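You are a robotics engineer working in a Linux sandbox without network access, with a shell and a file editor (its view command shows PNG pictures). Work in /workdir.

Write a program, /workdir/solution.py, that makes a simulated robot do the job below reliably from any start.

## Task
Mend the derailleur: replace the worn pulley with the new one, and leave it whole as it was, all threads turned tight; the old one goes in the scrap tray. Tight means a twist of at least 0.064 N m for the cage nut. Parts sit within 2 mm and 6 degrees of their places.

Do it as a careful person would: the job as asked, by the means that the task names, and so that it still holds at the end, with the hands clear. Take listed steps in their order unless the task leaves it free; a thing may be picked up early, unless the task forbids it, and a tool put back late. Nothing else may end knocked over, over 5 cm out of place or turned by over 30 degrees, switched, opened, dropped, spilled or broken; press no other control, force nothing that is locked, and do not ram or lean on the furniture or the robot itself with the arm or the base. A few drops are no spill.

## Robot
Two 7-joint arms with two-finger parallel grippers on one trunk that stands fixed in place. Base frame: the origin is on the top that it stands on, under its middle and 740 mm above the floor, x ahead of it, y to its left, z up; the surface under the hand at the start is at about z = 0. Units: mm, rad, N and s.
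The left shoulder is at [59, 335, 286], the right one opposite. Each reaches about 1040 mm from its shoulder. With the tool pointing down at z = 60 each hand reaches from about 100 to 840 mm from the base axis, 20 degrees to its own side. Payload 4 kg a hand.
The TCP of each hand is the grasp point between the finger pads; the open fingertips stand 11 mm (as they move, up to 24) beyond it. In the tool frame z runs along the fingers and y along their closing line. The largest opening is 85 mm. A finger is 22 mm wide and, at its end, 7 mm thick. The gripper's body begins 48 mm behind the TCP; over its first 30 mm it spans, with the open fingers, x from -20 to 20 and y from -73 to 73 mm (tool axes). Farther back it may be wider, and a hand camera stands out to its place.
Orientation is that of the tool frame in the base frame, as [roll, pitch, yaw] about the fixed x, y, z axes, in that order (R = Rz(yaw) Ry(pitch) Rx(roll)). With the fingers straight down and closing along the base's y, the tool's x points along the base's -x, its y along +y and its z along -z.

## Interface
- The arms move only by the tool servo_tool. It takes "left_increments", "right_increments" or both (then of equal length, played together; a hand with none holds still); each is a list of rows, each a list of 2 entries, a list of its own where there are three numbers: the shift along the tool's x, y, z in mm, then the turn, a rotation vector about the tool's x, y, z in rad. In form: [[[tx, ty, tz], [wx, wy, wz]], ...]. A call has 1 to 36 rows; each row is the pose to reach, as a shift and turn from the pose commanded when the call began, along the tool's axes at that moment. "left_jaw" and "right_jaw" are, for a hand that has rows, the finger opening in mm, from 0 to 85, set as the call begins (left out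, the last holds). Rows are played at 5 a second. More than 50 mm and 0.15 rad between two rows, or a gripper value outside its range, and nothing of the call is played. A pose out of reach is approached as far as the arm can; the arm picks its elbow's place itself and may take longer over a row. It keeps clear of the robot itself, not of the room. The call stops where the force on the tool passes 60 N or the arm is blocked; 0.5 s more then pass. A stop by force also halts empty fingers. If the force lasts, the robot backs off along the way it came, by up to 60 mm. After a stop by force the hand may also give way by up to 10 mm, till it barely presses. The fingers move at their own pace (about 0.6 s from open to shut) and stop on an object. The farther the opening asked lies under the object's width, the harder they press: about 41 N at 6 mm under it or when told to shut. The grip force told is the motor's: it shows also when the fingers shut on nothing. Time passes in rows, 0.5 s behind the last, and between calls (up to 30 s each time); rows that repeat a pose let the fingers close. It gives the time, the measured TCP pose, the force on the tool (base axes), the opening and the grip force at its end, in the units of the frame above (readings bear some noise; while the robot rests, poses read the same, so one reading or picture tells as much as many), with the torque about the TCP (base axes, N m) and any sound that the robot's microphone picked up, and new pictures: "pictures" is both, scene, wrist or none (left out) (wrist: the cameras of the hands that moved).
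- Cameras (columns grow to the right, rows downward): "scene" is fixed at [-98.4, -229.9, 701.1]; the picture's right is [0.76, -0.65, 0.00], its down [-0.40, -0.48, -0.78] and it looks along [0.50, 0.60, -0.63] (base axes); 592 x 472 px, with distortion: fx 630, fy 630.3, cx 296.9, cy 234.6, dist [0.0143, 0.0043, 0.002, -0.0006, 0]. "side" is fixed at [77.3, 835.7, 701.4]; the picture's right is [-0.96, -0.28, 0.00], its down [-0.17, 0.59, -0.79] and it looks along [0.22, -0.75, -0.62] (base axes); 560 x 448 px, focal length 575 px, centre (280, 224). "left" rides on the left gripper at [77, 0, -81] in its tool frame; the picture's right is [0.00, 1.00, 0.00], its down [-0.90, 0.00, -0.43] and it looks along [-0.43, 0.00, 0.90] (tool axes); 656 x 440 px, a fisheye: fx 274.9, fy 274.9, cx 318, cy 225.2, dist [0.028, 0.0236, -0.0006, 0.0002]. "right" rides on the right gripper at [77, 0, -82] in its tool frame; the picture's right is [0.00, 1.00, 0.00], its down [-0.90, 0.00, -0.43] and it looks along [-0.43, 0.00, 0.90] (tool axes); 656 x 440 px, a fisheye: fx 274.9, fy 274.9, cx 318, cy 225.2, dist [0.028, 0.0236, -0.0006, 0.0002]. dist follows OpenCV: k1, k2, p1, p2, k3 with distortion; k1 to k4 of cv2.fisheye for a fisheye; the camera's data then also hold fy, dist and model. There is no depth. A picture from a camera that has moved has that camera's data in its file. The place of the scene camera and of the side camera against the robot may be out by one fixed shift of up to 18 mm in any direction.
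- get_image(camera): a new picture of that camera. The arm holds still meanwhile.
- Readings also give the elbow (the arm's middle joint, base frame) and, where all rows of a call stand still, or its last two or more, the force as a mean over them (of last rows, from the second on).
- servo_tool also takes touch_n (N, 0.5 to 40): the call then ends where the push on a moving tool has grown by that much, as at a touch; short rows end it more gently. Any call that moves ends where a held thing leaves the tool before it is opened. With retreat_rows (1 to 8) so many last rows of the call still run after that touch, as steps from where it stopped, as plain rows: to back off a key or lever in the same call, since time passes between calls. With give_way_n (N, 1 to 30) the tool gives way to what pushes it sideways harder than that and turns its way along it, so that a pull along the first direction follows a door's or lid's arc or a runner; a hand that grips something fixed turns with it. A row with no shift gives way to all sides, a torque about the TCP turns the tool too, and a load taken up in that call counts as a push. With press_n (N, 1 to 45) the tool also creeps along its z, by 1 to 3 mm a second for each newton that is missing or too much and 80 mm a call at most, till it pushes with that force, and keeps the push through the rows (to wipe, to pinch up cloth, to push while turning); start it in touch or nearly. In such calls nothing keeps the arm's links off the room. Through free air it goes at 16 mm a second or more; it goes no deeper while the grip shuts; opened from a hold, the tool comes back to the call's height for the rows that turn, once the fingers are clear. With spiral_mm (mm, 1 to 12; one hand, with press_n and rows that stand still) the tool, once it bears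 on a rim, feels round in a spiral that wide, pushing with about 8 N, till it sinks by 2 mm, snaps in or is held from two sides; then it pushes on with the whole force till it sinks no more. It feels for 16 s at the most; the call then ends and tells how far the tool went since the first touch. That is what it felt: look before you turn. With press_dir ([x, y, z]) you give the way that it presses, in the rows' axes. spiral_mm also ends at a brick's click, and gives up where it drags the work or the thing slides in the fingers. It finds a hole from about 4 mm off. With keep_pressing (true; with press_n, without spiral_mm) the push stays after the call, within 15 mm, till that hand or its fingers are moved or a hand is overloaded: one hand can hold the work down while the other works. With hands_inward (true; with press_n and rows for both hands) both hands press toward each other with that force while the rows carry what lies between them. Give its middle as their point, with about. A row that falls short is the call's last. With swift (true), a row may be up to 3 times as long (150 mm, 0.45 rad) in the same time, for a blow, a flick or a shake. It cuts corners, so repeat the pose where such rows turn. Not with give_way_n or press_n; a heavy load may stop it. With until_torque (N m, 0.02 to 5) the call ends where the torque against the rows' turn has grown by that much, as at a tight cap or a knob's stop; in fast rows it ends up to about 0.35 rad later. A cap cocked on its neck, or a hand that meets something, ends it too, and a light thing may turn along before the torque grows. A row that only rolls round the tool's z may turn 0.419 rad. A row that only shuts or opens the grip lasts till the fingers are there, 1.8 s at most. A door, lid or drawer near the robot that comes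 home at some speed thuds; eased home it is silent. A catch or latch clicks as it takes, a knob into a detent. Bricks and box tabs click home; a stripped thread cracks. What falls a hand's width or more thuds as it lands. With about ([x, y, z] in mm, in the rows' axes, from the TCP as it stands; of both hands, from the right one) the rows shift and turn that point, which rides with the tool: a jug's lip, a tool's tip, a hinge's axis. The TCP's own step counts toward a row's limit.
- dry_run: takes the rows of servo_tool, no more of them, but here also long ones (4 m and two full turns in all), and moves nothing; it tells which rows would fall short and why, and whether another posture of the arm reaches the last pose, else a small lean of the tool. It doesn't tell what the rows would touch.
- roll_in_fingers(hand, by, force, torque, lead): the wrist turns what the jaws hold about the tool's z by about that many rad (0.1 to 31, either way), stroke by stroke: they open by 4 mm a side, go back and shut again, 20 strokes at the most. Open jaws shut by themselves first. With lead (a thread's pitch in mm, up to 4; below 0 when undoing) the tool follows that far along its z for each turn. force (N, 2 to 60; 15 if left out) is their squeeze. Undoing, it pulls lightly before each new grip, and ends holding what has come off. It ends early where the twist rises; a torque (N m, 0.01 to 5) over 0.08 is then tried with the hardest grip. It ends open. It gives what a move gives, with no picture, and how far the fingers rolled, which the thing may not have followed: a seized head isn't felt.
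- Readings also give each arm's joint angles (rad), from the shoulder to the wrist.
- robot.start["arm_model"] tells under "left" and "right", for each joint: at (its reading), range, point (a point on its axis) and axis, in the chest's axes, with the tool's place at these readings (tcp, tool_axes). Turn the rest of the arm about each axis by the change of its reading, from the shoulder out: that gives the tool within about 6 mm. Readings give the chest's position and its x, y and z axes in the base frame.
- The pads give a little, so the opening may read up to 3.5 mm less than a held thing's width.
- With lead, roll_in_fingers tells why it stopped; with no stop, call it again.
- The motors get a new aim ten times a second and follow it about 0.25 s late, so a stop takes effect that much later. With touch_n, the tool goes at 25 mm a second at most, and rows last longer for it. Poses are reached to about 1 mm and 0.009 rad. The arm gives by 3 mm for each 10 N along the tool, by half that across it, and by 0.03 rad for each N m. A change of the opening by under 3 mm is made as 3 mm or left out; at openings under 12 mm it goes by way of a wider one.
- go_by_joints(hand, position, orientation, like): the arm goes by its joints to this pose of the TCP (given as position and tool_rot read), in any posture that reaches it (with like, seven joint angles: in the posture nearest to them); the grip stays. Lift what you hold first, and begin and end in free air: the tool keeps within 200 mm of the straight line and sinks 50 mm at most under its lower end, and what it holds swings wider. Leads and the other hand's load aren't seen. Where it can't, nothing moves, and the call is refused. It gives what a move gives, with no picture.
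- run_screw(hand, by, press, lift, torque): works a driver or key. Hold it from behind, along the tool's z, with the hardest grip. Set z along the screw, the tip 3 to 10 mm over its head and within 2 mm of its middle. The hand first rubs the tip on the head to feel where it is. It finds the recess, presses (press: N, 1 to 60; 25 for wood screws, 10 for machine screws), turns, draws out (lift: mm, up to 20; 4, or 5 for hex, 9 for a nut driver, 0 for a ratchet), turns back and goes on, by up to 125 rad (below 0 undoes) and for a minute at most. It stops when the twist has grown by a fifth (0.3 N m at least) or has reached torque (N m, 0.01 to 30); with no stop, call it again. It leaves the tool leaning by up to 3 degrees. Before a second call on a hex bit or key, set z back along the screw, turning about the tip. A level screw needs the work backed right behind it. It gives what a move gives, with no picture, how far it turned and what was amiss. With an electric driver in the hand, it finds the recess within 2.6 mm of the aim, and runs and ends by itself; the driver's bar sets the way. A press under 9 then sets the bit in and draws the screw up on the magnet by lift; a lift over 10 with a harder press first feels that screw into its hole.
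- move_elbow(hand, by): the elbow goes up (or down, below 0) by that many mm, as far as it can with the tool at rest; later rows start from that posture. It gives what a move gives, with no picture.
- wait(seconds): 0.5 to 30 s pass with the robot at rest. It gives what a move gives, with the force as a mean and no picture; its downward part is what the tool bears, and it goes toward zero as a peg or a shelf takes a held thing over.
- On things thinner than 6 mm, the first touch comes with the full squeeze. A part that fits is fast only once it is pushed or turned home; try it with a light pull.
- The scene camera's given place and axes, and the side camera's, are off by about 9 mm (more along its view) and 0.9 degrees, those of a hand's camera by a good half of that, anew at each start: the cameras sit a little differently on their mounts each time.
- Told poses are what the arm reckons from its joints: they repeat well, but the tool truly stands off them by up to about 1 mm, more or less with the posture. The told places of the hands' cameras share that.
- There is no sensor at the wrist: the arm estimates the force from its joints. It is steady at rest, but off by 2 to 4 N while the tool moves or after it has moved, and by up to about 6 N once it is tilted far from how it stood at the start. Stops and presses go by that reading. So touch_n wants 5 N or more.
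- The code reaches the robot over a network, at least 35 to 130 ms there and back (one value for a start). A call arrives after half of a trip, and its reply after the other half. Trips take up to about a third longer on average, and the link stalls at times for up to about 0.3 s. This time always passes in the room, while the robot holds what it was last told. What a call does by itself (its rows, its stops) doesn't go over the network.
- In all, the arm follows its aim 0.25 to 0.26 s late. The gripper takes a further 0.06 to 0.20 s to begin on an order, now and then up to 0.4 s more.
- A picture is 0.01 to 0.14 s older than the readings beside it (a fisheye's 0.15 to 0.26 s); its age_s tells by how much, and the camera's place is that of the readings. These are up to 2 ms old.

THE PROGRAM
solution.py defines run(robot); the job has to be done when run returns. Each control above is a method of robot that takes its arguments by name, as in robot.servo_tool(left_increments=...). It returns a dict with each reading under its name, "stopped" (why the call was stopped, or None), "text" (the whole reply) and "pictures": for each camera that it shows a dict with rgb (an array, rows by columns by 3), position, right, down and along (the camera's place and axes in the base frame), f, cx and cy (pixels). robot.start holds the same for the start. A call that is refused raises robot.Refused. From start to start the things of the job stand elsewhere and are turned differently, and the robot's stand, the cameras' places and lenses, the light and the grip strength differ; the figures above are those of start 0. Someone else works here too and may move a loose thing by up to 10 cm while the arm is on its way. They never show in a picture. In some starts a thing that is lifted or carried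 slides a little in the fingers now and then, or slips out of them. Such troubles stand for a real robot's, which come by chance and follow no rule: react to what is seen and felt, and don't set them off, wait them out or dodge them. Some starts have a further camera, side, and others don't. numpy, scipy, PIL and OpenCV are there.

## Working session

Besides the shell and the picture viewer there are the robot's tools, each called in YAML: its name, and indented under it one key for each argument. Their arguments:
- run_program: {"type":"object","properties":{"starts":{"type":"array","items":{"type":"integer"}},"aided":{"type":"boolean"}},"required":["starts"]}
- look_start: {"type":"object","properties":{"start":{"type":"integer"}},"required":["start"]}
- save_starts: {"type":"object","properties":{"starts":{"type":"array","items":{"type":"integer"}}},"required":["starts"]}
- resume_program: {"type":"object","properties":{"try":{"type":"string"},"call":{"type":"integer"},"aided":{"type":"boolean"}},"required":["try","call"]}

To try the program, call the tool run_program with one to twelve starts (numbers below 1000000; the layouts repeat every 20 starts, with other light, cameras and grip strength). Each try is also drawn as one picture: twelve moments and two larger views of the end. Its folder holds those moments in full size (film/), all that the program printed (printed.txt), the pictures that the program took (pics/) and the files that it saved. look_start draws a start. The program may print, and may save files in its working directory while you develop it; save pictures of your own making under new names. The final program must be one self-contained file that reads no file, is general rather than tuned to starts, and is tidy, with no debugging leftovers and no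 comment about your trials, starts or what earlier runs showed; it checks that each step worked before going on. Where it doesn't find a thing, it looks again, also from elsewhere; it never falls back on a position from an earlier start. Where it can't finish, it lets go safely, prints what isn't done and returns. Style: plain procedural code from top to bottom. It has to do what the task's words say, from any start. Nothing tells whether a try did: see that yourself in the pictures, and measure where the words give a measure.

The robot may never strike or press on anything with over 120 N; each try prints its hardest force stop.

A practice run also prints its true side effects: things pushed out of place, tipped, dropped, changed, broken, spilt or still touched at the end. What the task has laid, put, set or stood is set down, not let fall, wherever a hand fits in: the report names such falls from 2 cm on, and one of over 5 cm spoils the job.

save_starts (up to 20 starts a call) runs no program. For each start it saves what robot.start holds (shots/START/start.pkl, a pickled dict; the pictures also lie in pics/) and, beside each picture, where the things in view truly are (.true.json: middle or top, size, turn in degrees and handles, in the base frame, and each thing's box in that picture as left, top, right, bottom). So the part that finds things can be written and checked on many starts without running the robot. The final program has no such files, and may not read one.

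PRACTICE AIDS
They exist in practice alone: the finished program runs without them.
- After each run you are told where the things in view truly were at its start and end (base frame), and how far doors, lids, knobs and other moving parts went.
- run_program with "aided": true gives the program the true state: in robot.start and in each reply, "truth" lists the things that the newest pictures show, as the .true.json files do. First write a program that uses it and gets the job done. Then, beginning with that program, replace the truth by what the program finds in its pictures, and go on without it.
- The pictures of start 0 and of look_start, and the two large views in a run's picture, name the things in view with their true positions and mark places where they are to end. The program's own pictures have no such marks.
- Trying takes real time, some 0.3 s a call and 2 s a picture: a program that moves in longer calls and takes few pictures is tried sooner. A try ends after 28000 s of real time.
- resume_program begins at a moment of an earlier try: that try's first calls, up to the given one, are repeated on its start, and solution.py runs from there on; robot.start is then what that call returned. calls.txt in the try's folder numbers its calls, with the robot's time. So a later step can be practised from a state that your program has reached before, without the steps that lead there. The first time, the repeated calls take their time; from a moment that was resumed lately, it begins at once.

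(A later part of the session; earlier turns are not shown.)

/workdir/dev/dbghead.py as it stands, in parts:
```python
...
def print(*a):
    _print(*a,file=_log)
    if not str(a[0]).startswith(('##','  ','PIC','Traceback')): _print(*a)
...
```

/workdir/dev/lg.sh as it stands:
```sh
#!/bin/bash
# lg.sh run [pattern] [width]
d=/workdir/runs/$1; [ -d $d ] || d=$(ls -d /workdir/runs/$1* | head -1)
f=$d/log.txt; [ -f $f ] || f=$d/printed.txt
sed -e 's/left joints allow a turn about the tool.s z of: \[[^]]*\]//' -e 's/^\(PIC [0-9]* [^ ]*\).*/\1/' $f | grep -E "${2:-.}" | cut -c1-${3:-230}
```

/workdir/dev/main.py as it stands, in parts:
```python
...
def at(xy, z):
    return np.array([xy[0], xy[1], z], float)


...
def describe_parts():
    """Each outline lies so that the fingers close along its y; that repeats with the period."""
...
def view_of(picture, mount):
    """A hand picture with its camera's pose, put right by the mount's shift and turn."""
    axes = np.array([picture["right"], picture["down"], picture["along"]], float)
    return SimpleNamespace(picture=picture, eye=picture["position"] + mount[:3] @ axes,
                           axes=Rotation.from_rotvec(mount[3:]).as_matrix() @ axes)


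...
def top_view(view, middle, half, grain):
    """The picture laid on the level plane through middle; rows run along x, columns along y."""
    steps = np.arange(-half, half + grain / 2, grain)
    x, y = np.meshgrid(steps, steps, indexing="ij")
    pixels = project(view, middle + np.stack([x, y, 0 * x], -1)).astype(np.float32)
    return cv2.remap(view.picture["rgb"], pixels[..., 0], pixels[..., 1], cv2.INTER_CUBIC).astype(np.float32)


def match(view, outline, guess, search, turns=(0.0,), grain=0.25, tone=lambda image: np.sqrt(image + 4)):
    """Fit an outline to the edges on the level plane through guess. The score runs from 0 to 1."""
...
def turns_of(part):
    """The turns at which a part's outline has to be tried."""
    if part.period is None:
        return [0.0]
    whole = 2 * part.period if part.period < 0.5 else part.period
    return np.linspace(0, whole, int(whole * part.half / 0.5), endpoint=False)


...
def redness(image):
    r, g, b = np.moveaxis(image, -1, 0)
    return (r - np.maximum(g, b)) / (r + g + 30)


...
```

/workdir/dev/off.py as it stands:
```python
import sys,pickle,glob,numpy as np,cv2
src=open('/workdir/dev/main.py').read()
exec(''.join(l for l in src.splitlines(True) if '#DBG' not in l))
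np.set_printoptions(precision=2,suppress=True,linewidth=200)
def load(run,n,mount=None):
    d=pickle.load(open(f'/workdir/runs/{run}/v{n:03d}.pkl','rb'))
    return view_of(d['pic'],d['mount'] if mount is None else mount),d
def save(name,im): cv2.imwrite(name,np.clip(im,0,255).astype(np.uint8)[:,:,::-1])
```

run_program:
  starts: [8,10,11,12,15,21,23,32,33,35]
  aided: true

```text
start 8: the program ran to its end; ended at 47 s after 40 calls; force stops 0; side effects: none; picture: runs/017_start8/film.png
truly, at the start (base frame, mm): dust shield middle [315.0, 332.0, 88.0], turned -90.0 degrees; pulley middle [205.0, 180.0, 21.0], turned -90.0 degrees; dust shield middle [315.0, 268.0, 88.0], turned -90.0 degrees; pulley middle [315.0, 268.0, 82.0], turned -90.0 degrees; outer cage plate middle [315.0, 300.0, 92.0], turned -90.0 degrees; cage nut middle [315.0, 332.0, 98.0], turned -90.0 degrees; cage nut middle [315.0, 268.0, 98.0], turned -90.0 degrees; worn pulley middle [315.0, 332.0, 82.0], turned -90.0 degrees; scrap tray top [325.0, 142.0, 13.0], turned -90.0 degrees; pedal cage frame middle [385.0, -5.0, 65.0], turned -90.0 degrees; scrap tray middle [325.0, 142.0, 22.0], turned -90.0 degrees; tread block middle [390.0, -102.0, 53.0], turned -90.0 degrees; derailleur leaflet middle [565.0, 298.0, 133.0], turned -88.0 degrees; outer end plate middle [315.0, -5.0, 20.0], turned -90.0 degrees; tread block middle [310.0, -102.0, 53.0], turned -90.0 degrees; black dust cap middle [248.0, -5.0, 22.0], turned -90.0 degrees
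truly, at the end (base frame, mm): dust shield middle [315.0, 332.0, 88.0], turned -90.0 degrees; pulley middle [205.0, 180.0, 21.0], turned -90.0 degrees; dust shield middle [315.0, 268.0, 88.0], turned -90.0 degrees; pulley middle [315.0, 268.0, 82.0], turned -90.0 degrees; outer cage plate middle [315.0, 300.0, 92.0], turned -90.0 degrees; cage nut middle [315.0, 332.0, 98.0], turned -90.0 degrees; cage nut middle [315.0, 268.0, 98.0], turned -90.0 degrees; worn pulley middle [315.0, 332.0, 82.0], turned -90.0 degrees; scrap tray top [325.0, 142.0, 13.0], turned -90.0 degrees; scrap tray middle [325.0, 142.0, 22.0], turned -90.0 degrees; pedal cage frame middle [385.0, -5.0, 65.0], turned -90.0 degrees; derailleur stand middle [315.0, 295.0, 56.0], turned -90.0 degrees; outer end plate middle [315.0, -5.0, 20.0], turned -90.0 degrees; black dust cap middle [248.0, -5.0, 22.0], turned -90.0 degrees; brass block nut middle [190.0, 25.0, 21.0], turned -90.0 degrees; derailleur board middle [300.0, 300.0, 11.0], turned -90.0 degrees
Not finished: Failed('the cage nuts were not seen')

start 10: the program ran to its end; ended at 735 s after 552 calls; force stops 0; side effects: dr worn was dropped, not set down; picture: runs/017_start10/film.png
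truly, at the start (base frame, mm): dust shield middle [365.0, 432.0, 88.0], turned -90.0 degrees; pulley middle [255.0, 280.0, 21.0], turned -90.0 degrees; dust shield middle [365.0, 368.0, 88.0], turned -90.0 degrees; pulley middle [365.0, 368.0, 82.0], turned -90.0 degrees; outer cage plate middle [365.0, 400.0, 92.0], turned -90.0 degrees; cage nut middle [365.0, 432.0, 98.0], turned -90.0 degrees; cage nut middle [365.0, 368.0, 98.0], turned -90.0 degrees; worn pulley middle [365.0, 432.0, 82.0], turned -90.0 degrees; scrap tray top [375.0, 242.0, 13.0], turned -90.0 degrees; tread block middle [360.0, -2.0, 53.0], turned -90.0 degrees; tread block middle [440.0, -2.0, 53.0], turned -90.0 degrees; pedal cage frame middle [435.0, 95.0, 65.0], turned -90.0 degrees; chrome barrel middle [295.0, -2.0, 52.0], turned -90.0 degrees; outer end plate middle [365.0, 95.0, 20.0], turned -90.0 degrees; black dust cap middle [298.0, 95.0, 22.0], turned -90.0 degrees; block board middle [340.0, 60.0, 14.0], turned -90.0 degrees
truly, at the end (base frame, mm): dust shield middle [364.0, 432.0, 77.0], turned -90.0 degrees; dust shield middle [392.0, 511.0, 11.0], turned -90.0 degrees; pulley middle [438.0, 415.0, 22.0], turned 112.0 degrees; dust shield middle [365.0, 368.0, 88.0], turned -90.0 degrees; pulley middle [365.0, 367.0, 82.0], turned -90.0 degrees; outer cage plate middle [282.0, 395.0, 11.0], turned -85.0 degrees; cage nut middle [281.0, 485.0, 15.0], turned 122.0 degrees; cage nut middle [461.0, 485.0, 15.0], turned -103.0 degrees; worn pulley middle [399.0, 265.0, 17.0], turned 151.0 degrees; scrap tray top [375.0, 242.0, 13.0], turned -90.0 degrees; derailleur stand middle [365.0, 395.0, 56.0], turned -90.0 degrees; derailleur board middle [350.0, 400.0, 11.0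], turned -90.0 degrees; derailleur leaflet middle [614.0, 388.0, 133.0], turned -88.0 degrees; scrap tray middle [375.0, 242.0, 22.0], turned -90.0 degrees; tread block middle [360.0, -2.0, 53.0], turned -90.0 degrees; chrome barrel middle [295.0, -2.0, 52.0], turned -90.0 degrees
first cage  0,1,-20/0 -0,1,-21/0 0,1,-20/0 -0,0,-20/0 from [-3. 58.] -> [([-83.0, 85.0, 15.0], 90)]
second cag  -0,0,-20/0 1,1,-19/0 1,0,-20/0 1,0,-19/0 from [  3. -31.] -> [([97.0, 85.0, 15.0], 90)]
cage plate  1,0,-20/0 1,0,-20/0 0,0,-20/0 0,1,-19/0 from [-2.  2.] -> [([-82.0, -4.0, 11.0], 0)]
dust shiel  1,0,-22/0 1,-0,-22/0 1,0,-22/0 1,0,-22/0 from [ 28. 112.] -> [([28.0, 112.0, 11.0], 0)]
worn pulle  0,-1,-18/1 1,-1,-18/1 1,-1,-18/1 1,-0,-18/1 from [   3. -127.] -> [([35.0, -135.0, 17.0], 0)]
new pulley  1,-4,-15/1 1,-3,-15/1 2,-4,-15/1 1,-3,-16/1 from [ 0. 33.] -> [([74.0, 15.0, 22.0], 148)]
The derailleur is mended.

start 11: the program ran to its end; ended at 676 s after 515 calls; force stops 0; side effects: none; picture: runs/017_start11/film.png
truly, at the start (base frame, mm): dust shield middle [315.0, 432.0, 77.0], turned -90.0 degrees; dust shield middle [315.0, 432.0, 88.0], turned -90.0 degrees; pulley middle [205.0, 280.0, 21.0], turned -90.0 degrees; dust shield middle [315.0, 368.0, 77.0], turned -90.0 degrees; dust shield middle [315.0, 368.0, 88.0], turned -90.0 degrees; pulley middle [315.0, 368.0, 82.0], turned -90.0 degrees; outer cage plate middle [315.0, 400.0, 92.0], turned -90.0 degrees; cage nut middle [315.0, 432.0, 98.0], turned -90.0 degrees; cage nut middle [315.0, 368.0, 98.0], turned -90.0 degrees; worn pulley middle [315.0, 432.0, 82.0], turned -90.0 degrees; scrap tray top [325.0, 242.0, 13.0], turned -90.0 degrees; tread block middle [390.0, -2.0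, 53.0], turned -90.0 degrees; tread block middle [310.0, -2.0, 53.0], turned -90.0 degrees; pedal cage frame middle [385.0, 95.0, 65.0], turned -90.0 degrees; chrome barrel middle [245.0, -2.0, 52.0], turned -90.0 degrees; derailleur leaflet middle [563.0, 399.0, 133.0], turned -90.0 degrees
truly, at the end (base frame, mm): dust shield middle [315.0, 431.0, 88.0], turned -91.0 degrees; pulley middle [286.0, 400.0, 35.0], turned 56.0 degrees; dust shield middle [315.0, 368.0, 77.0], turned -90.0 degrees; dust shield middle [315.0, 368.0, 88.0], turned -90.0 degrees; pulley middle [315.0, 367.0, 82.0], turned -90.0 degrees; outer cage plate middle [351.0, 496.0, 24.0], turned -89.0 degrees; cage nut middle [249.0, 493.0, 14.0], turned -74.0 degrees; cage nut middle [455.0, 419.0, 6.0], turned 90.0 degrees; worn pulley middle [315.0, 431.0, 82.0], turned -90.0 degrees; scrap tray top [325.0, 242.0, 13.0], turned -90.0 degrees; derailleur stand middle [315.0, 395.0, 56.0], turned -90.0 degrees; derailleur board middle [300.0, 400.0, 11.0], turned -90.0 degrees; scrap tray middle [325.0, 242.0, 22.0], turned -90.0 degrees; tread block middle [310.0, -2.0, 53.0], turned -90.0 degrees; tread block middle [390.0, -2.0, 53.0], turned -90.0 degrees; derailleur leaflet middle [563.0, 399.0, 133.0], turned -90.0 degrees
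first cage  -0,0,-21/0 -0,0,-20/0 0,0,-21/0 0,0,-21/0 from [-3. 35.] -> [([-66.0, 92.0, 14.0], 0)]
second cag  -0,-0,-20/0 0,-0,-20/0 -0,0,-20/0 0,0,-20/0 from [11. 15.] -> [([140.0, 19.0, 6.0], 90)]
cage plate  -0,1,-20/0 -0,0,-20/0 0,0,-20/0 -0,0,-20/0 from [36. 94.] -> [([36.0, 96.0, 24.0], 17)]
dust shiel  0,-0,-23/0 0,0,-22/0 0,-0,-23/0 0,-0,-23/0 from [ 3. 31.] -> []
worn pulle  1,-0,-18/1 0,0,-17/1 0,0,-18/1 -0,0,-18/1 from [ 1. 34.] -> []
new pulley  0,-7,-16/0 0,-7,-16/0 -0,-8,-16/0 0,-7,-16/0 from [-1. 32.] -> [([-29.0, -0.0, 35.0], 0)]
The derailleur is mended.

start 12: the program ran to its end; ended at 663 s after 508 calls; force stops 0; side effects: none; picture: runs/017_start12/film.png
truly, at the start (base frame, mm): dust shield middle [365.0, 332.0, 77.0], turned -90.0 degrees; dust shield middle [365.0, 332.0, 88.0], turned -90.0 degrees; pulley middle [255.0, 180.0, 21.0], turned -90.0 degrees; dust shield middle [365.0, 268.0, 88.0], turned -90.0 degrees; pulley middle [365.0, 268.0, 82.0], turned -90.0 degrees; outer cage plate middle [365.0, 300.0, 92.0], turned -90.0 degrees; cage nut middle [365.0, 332.0, 98.0], turned -90.0 degrees; cage nut middle [365.0, 268.0, 98.0], turned -90.0 degrees; worn pulley middle [365.0, 332.0, 82.0], turned -90.0 degrees; scrap tray top [375.0, 142.0, 13.0], turned -90.0 degrees; pedal cage frame middle [435.0, -5.0, 65.0], turned -90.0 degrees; outer end plate middle [365.0, -5.0, 20.0], turned -90.0 degrees; tread block middle [360.0, -102.0, 53.0], turned -90.0 degrees; black dust cap middle [298.0, -5.0, 22.0], turned -90.0 degrees; scrap tray middle [375.0, 142.0, 22.0], turned -90.0 degrees; tread block middle [440.0, -102.0, 53.0], turned -90.0 degrees
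truly, at the end (base frame, mm): dust shield middle [365.0, 331.0, 77.0], turned -90.0 degrees; dust shield middle [279.0, 248.0, 11.0], turned -71.0 degrees; pulley middle [393.0, 382.0, 22.0], turned -127.0 degrees; dust shield middle [365.0, 267.0, 87.0], turned -90.0 degrees; pulley middle [365.0, 267.0, 82.0], turned -90.0 degrees; outer cage plate middle [442.0, 300.0, 25.0], turned -28.0 degrees; cage nut middle [513.0, 339.0, 5.0], turned -67.0 degrees; cage nut middle [318.0, 205.0, 15.0], turned -178.0 degrees; worn pulley middle [356.0, 265.0, 101.0], turned -83.0 degrees; scrap tray top [375.0, 142.0, 13.0], turned -90.0 degrees; derailleur stand middle [365.0, 295.0, 56.0], turned -90.0 degrees; derailleur board middle [350.0, 300.0, 11.0], turned -90.0 degrees; derailleur leaflet middle [622.0, 278.0, 133.0], turned -90.0 degrees; scrap tray middle [375.0, 142.0, 22.0], turned -90.0 degrees; tread block middle [360.0, -102.0, 53.0], turned -90.0 degrees; chrome barrel middle [295.0, -102.0, 52.0], turned -90.0 degrees
first cage  -0,-1,-21/0 0,-0,-21/0 -0,0,-21/0 0,0,-20/0 from [ 1. 33.] -> [([148.0, 39.0, 5.0], 180)]
second cag  0,0,-21/0 0,0,-21/0 -1,0,-20/0 0,1,-21/0 from [ -0. -32.] -> [([-0.0, -33.0, 103.0], 0)]
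cage plate not taken
dust shiel   from [ 5. 36.] -> []
worn pulle  0,-0,-18/1 -0,-1,-19/1 0,-0,-19/1 0,-1,-17/3 from [ -5. -32.] -> [([-9.0, -34.0, 101.0], 49)]
new pulley  -0,0,-17/0 0,-0,-17/0 -0,-0,-17/0 -0,1,-17/0 from [41. 73.] -> [([28.0, 83.0, 22.0], 32)]
The derailleur is mended.

start 15: the program ran to its end; ended at 56 s after 45 calls; force stops 0; side effects: none; picture: runs/017_start15/film.png
truly, at the start (base frame, mm): dust shield middle [365.0, 82.0, 88.0], turned -90.0 degrees; pulley middle [255.0, -70.0, 21.0], turned -90.0 degrees; pulley middle [365.0, 18.0, 82.0], turned -90.0 degrees; outer cage plate middle [365.0, 50.0, 92.0], turned -90.0 degrees; cage nut middle [365.0, 82.0, 98.0], turned -90.0 degrees; cage nut middle [365.0, 18.0, 98.0], turned -90.0 degrees; worn pulley middle [365.0, 82.0, 82.0], turned -90.0 degrees; scrap tray top [375.0, -108.0, 13.0], turned -90.0 degrees; pedal cage frame middle [435.0, -255.0, 65.0], turned -90.0 degrees; scrap tray middle [375.0, -108.0, 22.0], turned -90.0 degrees; outer end plate middle [365.0, -255.0, 20.0], turned -90.0 degrees; tread block middle [440.0, -352.0, 53.0], turned -90.0 degrees; tread block middle [360.0, -352.0, 53.0], turned -90.0 degrees; black dust cap middle [298.0, -255.0, 22.0], turned -90.0 degrees; derailleur stand middle [365.0, 45.0, 56.0], turned -90.0 degrees; derailleur leaflet middle [612.0, 16.0, 133.0], turned -91.0 degrees
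truly, at the end (base frame, mm): dust shield middle [365.0, 82.0, 88.0], turned -90.0 degrees; pulley middle [255.0, -70.0, 21.0], turned -90.0 degrees; pulley middle [365.0, 18.0, 82.0], turned -90.0 degrees; outer cage plate middle [365.0, 50.0, 92.0], turned -90.0 degrees; cage nut middle [365.0, 82.0, 98.0], turned -90.0 degrees; cage nut middle [365.0, 18.0, 98.0], turned -90.0 degrees; worn pulley middle [365.0, 82.0, 82.0], turned -90.0 degrees; scrap tray top [375.0, -108.0, 13.0], turned -90.0 degrees; scrap tray middle [375.0, -108.0, 22.0], turned -90.0 degrees; pedal cage frame middle [435.0, -255.0, 65.0], turned -90.0 degrees; derailleur stand middle [365.0, 45.0, 56.0], turned -90.0 degrees; outer end plate middle [365.0, -255.0, 20.0], turned -90.0 degrees; black dust cap middle [298.0, -255.0, 22.0], turned -90.0 degrees; derailleur board middle [350.0, 50.0, 11.0], turned -90.0 degrees; brass block nut middle [240.0, -225.0, 21.0], turned -90.0 degrees; block board middle [340.0, -290.0, 14.0], turned -90.0 degrees
Not finished: Failed('the cage nuts were not seen')

start 21: the program ran to its end; ended at 698 s after 531 calls; force stops 0; side effects: dr worn was dropped, not set down; picture: runs/017_start21/film.png
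truly, at the start (base frame, mm): dust shield middle [365.0, 82.0, 88.0], turned -90.0 degrees; pulley middle [255.0, -70.0, 21.0], turned -90.0 degrees; dust shield middle [365.0, 18.0, 88.0], turned -90.0 degrees; pulley middle [365.0, 18.0, 82.0], turned -90.0 degrees; outer cage plate middle [365.0, 50.0, 92.0], turned -90.0 degrees; cage nut middle [365.0, 82.0, 98.0], turned -90.0 degrees; cage nut middle [365.0, 18.0, 98.0], turned -90.0 degrees; worn pulley middle [365.0, 82.0, 82.0], turned -90.0 degrees; scrap tray top [375.0, -108.0, 13.0], turned -90.0 degrees; pedal cage frame middle [435.0, -255.0, 65.0], turned -90.0 degrees; scrap tray middle [375.0, -108.0, 22.0], turned -90.0 degrees; outer end plate middle [365.0, -255.0, 20.0], turned -90.0 degrees; tread block middle [440.0, -352.0, 53.0], turned -90.0 degrees; black dust cap middle [298.0, -255.0, 22.0], turned -90.0 degrees; tread block middle [360.0, -352.0, 53.0], turned -90.0 degrees; block board middle [340.0, -290.0, 14.0], turned -90.0 degrees
truly, at the end (base frame, mm): dust shield middle [365.0, 81.0, 77.0], turned -90.0 degrees; dust shield middle [435.0, 151.0, 11.0], turned -168.0 degrees; pulley middle [438.0, 167.0, 19.0], turned -78.0 degrees; dust shield middle [365.0, 17.0, 88.0], turned -90.0 degrees; pulley middle [365.0, 17.0, 82.0], turned -90.0 degrees; outer cage plate middle [394.0, 179.0, 11.0], turned -90.0 degrees; cage nut middle [324.0, 130.0, 14.0], turned 176.0 degrees; cage nut middle [309.0, -109.0, 15.0], turned -87.0 degrees; worn pulley middle [365.0, -35.0, 22.0], turned 132.0 degrees; scrap tray top [375.0, -109.0, 13.0], turned -90.0 degrees; derailleur stand middle [365.0, 45.0, 56.0], turned -90.0 degrees; derailleur board middle [350.0, 49.0, 11.0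], turned -90.0 degrees; derailleur leaflet middle [618.0, 85.0, 133.0], turned -90.0 degrees; tread block middle [360.0, -352.0, 53.0], turned -90.0 degrees; chrome barrel middle [295.0, -352.0, 52.0], turned -90.0 degrees; tread block middle [440.0, -352.0, 53.0], turned -90.0 degrees
first cage NATURAL 0,1,-20/0 -0,-0,-20/0 from [ 30. 130.] -> [([-41.0, 80.0, 14.0], 180)]
second cag  0,0,-21/0 -0,1,-20/0 0,0,-20/0 0,1,-20/0 from [ -2. -32.] -> [([-56.0, -159.0, 15.0], 90)]
cage plate  -0,0,-20/0 -0,0,-21/0 0,0,-21/0 -0,-0,-22/0 from [ 29. 129.] -> [([29.0, 129.0, 11.0], 0)]
dust shiel  0,0,-22/0 -0,-0,-22/0 0,1,-23/0 -0,1,-23/0 from [12. 51.] -> [([71.0, 101.0, 11.0], 0)]
worn pulle  0,-1,-17/1 0,-1,-17/1 0,-1,-18/1 1,-1,-17/1 from [  3. -68.] -> [([0.0, -85.0, 22.0], 149)]
new pulley  1,-0,-18/1 1,-1,-18/0 1,-0,-18/0 0,-1,-19/0 from [ 74. 127.] -> [([73.0, 117.0, 19.0], 12)]
The derailleur is mended.

start 23: the program ran to its end; ended at 46 s after 40 calls; force stops 0; side effects: none; picture: runs/017_start23/film.png
truly, at the start (base frame, mm): dust shield middle [315.0, 382.0, 88.0], turned -90.0 degrees; pulley middle [205.0, 230.0, 21.0], turned -90.0 degrees; dust shield middle [315.0, 318.0, 88.0], turned -90.0 degrees; pulley middle [315.0, 318.0, 82.0], turned -90.0 degrees; outer cage plate middle [315.0, 350.0, 92.0], turned -90.0 degrees; cage nut middle [315.0, 382.0, 98.0], turned -90.0 degrees; cage nut middle [315.0, 318.0, 98.0], turned -90.0 degrees; worn pulley middle [315.0, 382.0, 82.0], turned -90.0 degrees; scrap tray top [325.0, 192.0, 13.0], turned -90.0 degrees; pedal cage frame middle [385.0, 45.0, 65.0], turned -90.0 degrees; tread block middle [390.0, -52.0, 53.0], turned -90.0 degrees; tread block middle [310.0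, -52.0, 53.0], turned -90.0 degrees; outer end plate middle [315.0, 45.0, 20.0], turned -90.0 degrees; chrome barrel middle [245.0, -52.0, 52.0], turned -90.0 degrees; black dust cap middle [248.0, 45.0, 22.0], turned -90.0 degrees; block board middle [290.0, 10.0, 14.0], turned -90.0 degrees
truly, at the end (base frame, mm): dust shield middle [315.0, 382.0, 88.0], turned -90.0 degrees; pulley middle [205.0, 230.0, 21.0], turned -90.0 degrees; dust shield middle [315.0, 318.0, 88.0], turned -90.0 degrees; pulley middle [315.0, 318.0, 82.0], turned -90.0 degrees; outer cage plate middle [315.0, 350.0, 92.0], turned -90.0 degrees; cage nut middle [315.0, 382.0, 98.0], turned -90.0 degrees; cage nut middle [315.0, 318.0, 98.0], turned -90.0 degrees; worn pulley middle [315.0, 382.0, 82.0], turned -90.0 degrees; scrap tray top [325.0, 192.0, 13.0], turned -90.0 degrees; scrap tray middle [325.0, 192.0, 22.0], turned -90.0 degrees; derailleur stand middle [315.0, 346.0, 56.0], turned -90.0 degrees; pedal cage frame middle [385.0, 45.0, 65.0], turned -90.0 degrees; outer end plate middle [315.0, 45.0, 20.0], turned -90.0 degrees; black dust cap middle [248.0, 45.0, 22.0], turned -90.0 degrees; brass block nut middle [190.0, 75.0, 21.0], turned -90.0 degrees; derailleur board middle [300.0, 350.0, 11.0], turned -90.0 degrees
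Not finished: Failed('the cage nuts were not seen')

start 32: the program ran to its end; ended at 660 s after 509 calls; force stops 0; side effects: none; picture: runs/017_start32/film.png
truly, at the start (base frame, mm): dust shield middle [365.0, 332.0, 88.0], turned -90.0 degrees; pulley middle [255.0, 180.0, 21.0], turned -90.0 degrees; dust shield middle [365.0, 268.0, 88.0], turned -90.0 degrees; pulley middle [365.0, 268.0, 82.0], turned -90.0 degrees; outer cage plate middle [365.0, 300.0, 92.0], turned -90.0 degrees; cage nut middle [365.0, 332.0, 98.0], turned -90.0 degrees; cage nut middle [365.0, 268.0, 98.0], turned -90.0 degrees; worn pulley middle [365.0, 332.0, 82.0], turned -90.0 degrees; scrap tray top [375.0, 142.0, 13.0], turned -90.0 degrees; pedal cage frame middle [435.0, -5.0, 65.0], turned -90.0 degrees; tread block middle [360.0, -102.0, 53.0], turned -90.0 degrees; tread block middle [440.0, -102.0, 53.0], turned -90.0 degrees; outer end plate middle [365.0, -5.0, 20.0], turned -90.0 degrees; chrome barrel middle [295.0, -102.0, 52.0], turned -90.0 degrees; black dust cap middle [298.0, -5.0, 22.0], turned -90.0 degrees; derailleur stand middle [365.0, 296.0, 56.0], turned -90.0 degrees
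truly, at the end (base frame, mm): dust shield middle [365.0, 331.0, 77.0], turned -90.0 degrees; dust shield middle [380.0, 416.0, 17.0], turned -90.0 degrees; pulley middle [255.0, 179.0, 21.0], turned -90.0 degrees; dust shield middle [365.0, 268.0, 88.0], turned -90.0 degrees; pulley middle [365.0, 267.0, 82.0], turned -90.0 degrees; outer cage plate middle [327.0, 358.0, 33.0], turned -105.0 degrees; cage nut middle [402.0, 389.0, 14.0], turned 90.0 degrees; cage nut middle [286.0, 337.0, 15.0], turned 37.0 degrees; worn pulley middle [485.0, 212.0, 13.0], turned -52.0 degrees; scrap tray top [375.0, 142.0, 13.0], turned -90.0 degrees; derailleur stand middle [365.0, 295.0, 56.0], turned -90.0 degrees; derailleur board middle [350.0, 300.0, 11.0], turned -90.0 degrees; derailleur leaflet middle [621.0, 278.0, 133.0], turned -90.0 degrees; tread block middle [360.0, -102.0, 53.0], turned -90.0 degrees; chrome barrel middle [295.0, -102.0, 52.0], turned -90.0 degrees; tread block middle [440.0, -102.0, 53.0], turned -90.0 degrees
first cage  -0,1,-21/0 -0,0,-21/0 -0,-0,-21/0 0,0,-21/0 from [37. 89.] -> [([37.0, 89.0, 14.0], 0)]
second cag  -0,-1,-21/0 -0,-1,-21/0 0,-2,-21/0 0,-2,-21/0 from [-14.  19.] -> [([-79.0, 37.0, 15.0], 90)]
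cage plate  0,0,-20/0 0,0,-21/0 0,-0,-20/0 0,-0,-20/0 from [-27.  72.] -> [([-37.0, 59.0, 33.0], 180)]
dust shiel  0,-0,-23/0 0,-1,-22/0 0,-1,-22/0 0,-1,-22/0 from [ 14. 119.] -> [([15.0, 117.0, 17.0], 34)]
worn pulle  -0,-0,-19/1 1,-1,-18/1 0,-1,-18/1 -0,-0,-18/1 from [  -6. -109.] -> [([120.0, -87.0, 13.0], 0)]
new pulley not taken
The derailleur is mended.

start 33: the program ran to its end; ended at 690 s after 537 calls; force stops 0; side effects: dr worn was dropped, not set down; picture: runs/017_start33/film.png
truly, at the start (base frame, mm): dust shield middle [365.0, 282.0, 88.0], turned -90.0 degrees; pulley middle [255.0, 130.0, 21.0], turned -90.0 degrees; dust shield middle [365.0, 218.0, 88.0], turned -90.0 degrees; pulley middle [365.0, 218.0, 82.0], turned -90.0 degrees; outer cage plate middle [365.0, 250.0, 92.0], turned -90.0 degrees; cage nut middle [365.0, 282.0, 98.0], turned -90.0 degrees; cage nut middle [365.0, 218.0, 98.0], turned -90.0 degrees; worn pulley middle [365.0, 282.0, 82.0], turned -90.0 degrees; scrap tray top [375.0, 92.0, 13.0], turned -90.0 degrees; pedal cage frame middle [435.0, -55.0, 65.0], turned -90.0 degrees; scrap tray middle [375.0, 92.0, 22.0], turned -90.0 degrees; outer end plate middle [365.0, -55.0, 20.0], turned -90.0 degrees; black dust cap middle [298.0, -55.0, 22.0], turned -90.0 degrees; tread block middle [360.0, -152.0, 53.0], turned -90.0 degrees; brass block nut middle [240.0, -25.0, 21.0], turned -90.0 degrees; tread block middle [440.0, -152.0, 53.0], turned -90.0 degrees
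truly, at the end (base frame, mm): dust shield middle [365.0, 281.0, 77.0], turned -90.0 degrees; dust shield middle [354.0, 364.0, 15.0], turned 105.0 degrees; pulley middle [438.0, 370.0, 18.0], turned -82.0 degrees; dust shield middle [365.0, 217.0, 88.0], turned -90.0 degrees; pulley middle [365.0, 217.0, 82.0], turned -90.0 degrees; outer cage plate middle [295.0, 242.0, 11.0], turned -87.0 degrees; cage nut middle [407.0, 361.0, 14.0], turned 146.0 degrees; cage nut middle [330.0, 297.0, 36.0], turned 167.0 degrees; worn pulley middle [367.0, 163.0, 18.0], turned -86.0 degrees; scrap tray top [375.0, 92.0, 13.0], turned -90.0 degrees; derailleur stand middle [365.0, 245.0, 56.0], turned -90.0 degrees; derailleur board middle [350.0, 250.0, 11.0], turned -90.0 degrees; derailleur leaflet middle [612.0, 272.0, 133.0], turned -90.0 degrees; tread block middle [360.0, -152.0, 53.0], turned -90.0 degrees; chrome barrel middle [295.0, -152.0, 52.0], turned -90.0 degrees; tread block middle [440.0, -152.0, 53.0], turned -90.0 degrees
first cage  0,-0,-22/0 0,1,-21/0 1,1,-22/0 1,0,-21/0 from [ 41. 111.] -> [([41.0, 110.0, 14.0], 0)]
second cag  1,1,-21/0 0,1,-21/0 -0,1,-21/0 -0,1,-20/0 from [-36.  45.] -> [([-36.0, 46.0, 36.0], 0)]
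cage plate  0,-0,-20/0 0,-0,-20/0 1,-1,-20/0 0,-1,-20/0 from [-2. -1.] -> [([-70.0, -8.0, 11.0], 0)]
dust shiel  -0,-0,-23/0 -0,-0,-23/0 0,-0,-23/0 1,0,-23/0 from [-3. 50.] -> [([-10.0, 114.0, 15.0], 158)]
worn pulle  0,0,-18/0 0,-0,-18/0 0,-0,-18/0 0,0,-18/0 from [ -1. -91.] -> [([2.0, -87.0, 18.0], 19)]
new pulley  0,-1,-17/1 0,-0,-17/1 1,-0,-17/1 0,-1,-16/1 from [ 7. 43.] -> [([73.0, 120.0, 18.0], 19)]
The derailleur is mended.

start 35: the program ran to its end; ended at 620 s after 488 calls; force stops 0; side effects: none; picture: runs/017_start35/film.png
truly, at the start (base frame, mm): dust shield middle [365.0, 82.0, 88.0], turned -90.0 degrees; pulley middle [255.0, -70.0, 21.0], turned -90.0 degrees; dust shield middle [365.0, 18.0, 88.0], turned -90.0 degrees; pulley middle [365.0, 18.0, 82.0], turned -90.0 degrees; outer cage plate middle [365.0, 50.0, 92.0], turned -90.0 degrees; cage nut middle [365.0, 82.0, 98.0], turned -90.0 degrees; cage nut middle [365.0, 18.0, 98.0], turned -90.0 degrees; worn pulley middle [365.0, 82.0, 82.0], turned -90.0 degrees; scrap tray top [375.0, -108.0, 13.0], turned -90.0 degrees; derailleur stand middle [365.0, 46.0, 56.0], turned -90.0 degrees; derailleur board middle [350.0, 50.0, 11.0], turned -90.0 degrees; pedal cage frame middle [435.0, -255.0, 65.0], turned -90.0 degrees; derailleur leaflet middle [612.0, 16.0, 133.0], turned -91.0 degrees; tread block middle [440.0, -352.0, 53.0], turned -90.0 degrees; tread block middle [360.0, -352.0, 53.0], turned -90.0 degrees; outer end plate middle [365.0, -255.0, 20.0], turned -90.0 degrees
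truly, at the end (base frame, mm): dust shield middle [365.0, 81.0, 77.0], turned -90.0 degrees; dust shield middle [361.0, 49.0, 87.0], turned -99.0 degrees; pulley middle [255.0, -71.0, 21.0], turned -90.0 degrees; dust shield middle [365.0, 17.0, 88.0], turned -89.0 degrees; pulley middle [365.0, 16.0, 82.0], turned -89.0 degrees; outer cage plate middle [320.0, 148.0, 23.0], turned -97.0 degrees; cage nut middle [328.0, 194.0, 15.0], turned 159.0 degrees; cage nut middle [321.0, 145.0, 15.0], turned 119.0 degrees; worn pulley middle [362.0, 58.0, 84.0], turned -93.0 degrees; scrap tray top [375.0, -108.0, 13.0], turned -90.0 degrees; derailleur stand middle [365.0, 45.0, 56.0], turned -90.0 degrees; derailleur board middle [350.0, 50.0, 11.0], turned -90.0 degrees; derailleur leaflet middle [612.0, 16.0, 133.0], turned -91.0 degrees; tread block middle [360.0, -352.0, 53.0], turned -90.0 degrees; chrome barrel middle [295.0, -352.0, 52.0], turned -90.0 degrees; tread block middle [440.0, -352.0, 53.0], turned -90.0 degrees
first cage  -0,-0,-20/0 -1,0,-21/0 -0,-0,-20/0 -0,-0,-21/0 from [-32.  68.] -> [([-38.0, 144.0, 15.0], 90)]
second cag  0,0,-21/0 0,1,-20/0 -0,0,-20/0 0,1,-20/0 from [-54.  69.] -> [([-45.0, 96.0, 15.0], 90)]
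cage plate  -1,0,-21/0 -0,0,-21/0 -1,-0,-21/0 -0,0,-21/0 from [-50.  85.] -> [([-45.0, 99.0, 23.0], 18)]
dust shiel  0,0,-22/0 -0,0,-22/0 -1,0,-23/0 0,0,-22/0 from [-0. 35.] -> []
worn pulle  0,-1,-18/0 -0,-1,-18/0 0,-1,-18/0 0,-0,-18/0 from [-3.  9.] -> [([-3.0, 9.0, 84.0], 20)]
new pulley not taken
The derailleur is mended.
```

```bash
cd /workdir; for s in 8 15 23; do echo == $s; dev/lg.sh 017_start$s 'fit [2-6] ' 140 | sed 's/.*fit \([0-9]* [0-9]*\) [^[]*/\1/' | tr -s ' ' | tr '\n' ';'; echo; done; for s in 32 35; do dev/lg.sh 017_start$s . 170 | awk '/new pulley not taken/ && !f {f=NR} {a[NR]=$0} END{for(i=f-5;i<f;i++)print a[i]}'; done
```

```text
== 8
2 1[311.53 300.5 29. ] -1.579 score 0.67;2 2[313.37 332.55 102.6 ] 0.505 score 0.97;2 3[313.11 264.44 102.6 ] 0.437 score 0.82;3 1[312.59 297.67 29. ] -1.573 score 0.54;3 2[315.47 334.58 102.6 ] 0.525 score 0.84;3 3[315.42 265.18 102.6 ] 0.507 score 0.96;4 1[312.24 302.9 29. ] -1.577 score 0.50;4 2[315.2 334.89 102.6 ] 0.537 score 0.96;4 3[315.6 264.71 102.6 ] 0.463 score 0.96;5 1[315.42 301.32 29. ] -1.580 score 0.51;5 2[318.68 333.49 102.6 ] 0.520 score 0.89;5 3[319.07 264.6 102.6 ] 0.545 score 0.52;6 1[312.83 301.62 29. ] -1.570 score 0.52;6 2[315.93 333.79 102.6 ] 0.469 score 0.96;6 3[315.46 264.71 102.6 ] 0.571 score 0.59;
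== 15
2 1[365.87 49.83 29. ] -1.637 score 0.68;2 2[367.36 81.72 102.6 ] 0.704 score 0.94;2 3[367.64 20.84 102.6 ] 0.634 score 0.87;3 1[363.29 52.7 29. ] -1.583 score 0.60;3 2[365.59 78.51 102.6 ] 0.353 score 0.80;3 3[364.7 18.4 102.6] 0.542 score 0.81;4 1[365.29 47.02 29. ] -1.589 score 0.61;4 2[367.45 80.1 102.6 ] 0.502 score 0.79;4 3[367.14 19.37 102.6 ] 0.519 score 0.84;5 1[367.01 46.98 29. ] -1.581 score 0.65;5 2[362.95 80.8 102.6 ] 0.632 score 0.95;5 3[362.84 20.75 102.6 ] 0.570 score 0.75;6 1[363.15 47.06 29. ] -1.573 score 0.62;6 2[365.08 81.05 102.6 ] 0.524 score 0.78;6 3[365.58 20.84 102.6 ] 0.528 score 0.78;
== 23
2 1[298.57 353.81 29. ] -1.581 score 0.54;2 2[302.16 385.32 102.6 ] 0.487 score 0.97;2 3[300.94 315.28 102.6 ] 0.541 score 0.96;3 1[301.62 345.36 29. ] -1.621 score 0.49;3 2[314.71 385.24 102.6 ] 0.364 score 0.33;3 3[310.87 324.89 102.6 ] 1.001 score 0.32;4 1[321.74 358.04 29. ] -1.591 score 0.51;4 2[317.42 397.25 102.6 ] 0.526 score 0.94;4 3[316.91 325.24 102.6 ] 0.525 score 0.94;5 1[304.45 354.68 29. ] -1.597 score 0.52;5 2[309.89 385.68 102.6 ] 0.524 score 0.84;5 3[309.67 314.94 102.6 ] 0.521 score 0.61;6 1[301.08 355. 29. ] -1.579 score 0.51;6 2[305.81 386.29 102.6 ] 0.531 score 0.93;6 3[306.15 314.12 102.6 ] 0.515 score 0.52;
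  625.3 rt801 look_at/fly p[444.9 212.4 146.6] e[ 0.5 -0.   0.2] F[0.6, -2.8, 2.6] Tz-0.08 w60.1/0.0 
PIC 79 look_at/look
  628.7 rt804 pick_up/look_at/fly/move p[223.7 146.3 145.9] e[-0.5 -0.1 -0.5] F[2.1, -1.9, 1.1] Tz-0.06 w72.7/0.0 
  629.5 rt804 pick_up/look_at/fly p[224.1 146.3 145.8] e[-0.1 -0.1 -0.6] F[2.3, -1.8, 1.0] Tz-0.07 w72.7/0.1 
PIC 80 pick_up/look_at/look
  590.1 rt799 look_at/fly p[309.1  58.3 146.1] e[-0.3 -0.1 -0.2] F[-0.8, -2.1, 0.1] Tz-0.03 w60.4/0.1 
PIC 76 look_at/look
  594.2 rt801 pick_up/look_at/fly/move p[ 245.4 -118.8  145.4] e[-0.   0.3 -0.9] F[0.2, 0.6, -0.1] Tz0.0 w73.3/0.1 
  594.9 rt802 pick_up/look_at/fly p[ 245.5 -118.7  145.8] e[ 0.1  0.4 -0.5] F[-0.1, 0.4, -0.4] Tz0.01 w73.3/0.1 
PIC 77 pick_up/look_at/look
```

```bash
cd /workdir; cat >> dev/off.py <<'E'
def samples(runs=None):
    out=[]
    for d in sorted(glob.glob('/workdir/runs/017_start*')):
        run=d.split('/')[-1]; V={}; C={}
        for f in sorted(glob.glob(d+'/v*.pkl')):
            x=pickle.load(open(f,'rb')); t=x.get('tag')
            if t is None: continue
            v=view_of(x['pic'],x['mount'])
            if t[0]=='close': C.setdefault(t[1],[]).append((v,t[3]))
            else: V.setdefault(t[0],[]).append(v)
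        for n in range(6):
            if n in V and n+1 in V:
                job=SimpleNamespace(**pickle.load(open(d+'/job%d.pkl'%n,'rb')))
                out.append(SimpleNamespace(run=run[9:],n=n,job=job,before=V[n],after=V[n+1],close=[c[0] for c in C.get(n,[])],truth=C[n][0][1] if n in C else None))
    return out
E
cat > /tmp/k.py <<'E'
exec(open('/workdir/dev/off.py').read())
P=describe_parts()
ims=[]
for run,n,K in (('017_start32',80,(255,179)),('017_start35',77,(255,-71)),('016_start9',24,(255,179))):
    v,d=load(run,n)
    red=lambda im: 25*redness(ndimage.gaussian_filter(im,(1,1,0)))[..., None]
    for z in (18,22,25.5):
        a=match(v,P.new.outline,at(K,z),12,turns_of(P.new)); b=match(v,P.new.outline,at(K,z),12,turns_of(P.new),0.5)
        print(run,z,a.place,'%.2f'%a.score,b.place,'%.2f'%b.score)
    ims.append(top_view(v,at(K,25),40,0.25))
S=samples(); pickle.dump(S,open('/tmp/S.pkl','wb')); print(len(S))
def change_map(now,then,middle,half=200):
    now,then=(np.log(ndimage.gaussian_filter(top_view(v,middle,half,1.0),(.7,.7,0)).clip(0)+15) for v in (now,then))
    light=cv2.medianBlur(np.clip(128+100*(now-then),0,255).astype(np.uint8),71)
    now-=(light-128.0)/100
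    w=np.ones((3,3),np.uint8)
    return np.exp(now),np.maximum(np.maximum(now-cv2.dilate(then,w),cv2.erode(then,w)-now),0).max(2)
rows=[]
for run,n in (('10',0),('12',4),('33',3),('35',2)):
    s=[s for s in S if s.run==run and s.n==n][0]
    row=[]
    for k in range(3):
        im,c=change_map(s.after[k],s.before[k],at(s.job.stand.place,40),160)
        if k==0: row.append(im)
        row.append(np.repeat(c[...,None],3,2)*700)
    rows.append(np.hstack(row))
top=np.hstack(ims+[ims[0]*0])
save('/tmp/a.png',np.vstack([top]+rows))
E
python3 /tmp/k.py
```

```text
017_start32 18 [253.71 177.28  18.  ] 0.33 [253.67 178.03  18.  ] 0.49
017_start32 22 [253.9  178.73  22.  ] 0.38 [253.9  178.75  22.  ] 0.54
017_start32 25.5 [254.35 179.3   25.5 ] 0.42 [254.31 179.25  25.5 ] 0.57
017_start35 18 [256.14 -72.6   18.  ] 0.32 [255.28 -72.2   18.  ] 0.51
017_start35 22 [255.42 -71.81  22.  ] 0.38 [255.46 -71.72  22.  ] 0.56
017_start35 25.5 [255.57 -71.14  25.5 ] 0.41 [255.53 -71.18  25.5 ] 0.59
016_start9 18 [253.47 179.9   18.  ] 0.37 [253.4  180.23  18.  ] 0.55
016_start9 22 [254.11 179.91  22.  ] 0.45 [254.11 179.89  22.  ] 0.60
016_start9 25.5 [254.66 179.93  25.5 ] 0.50 [254.55 179.91  25.5 ] 0.62
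42
```

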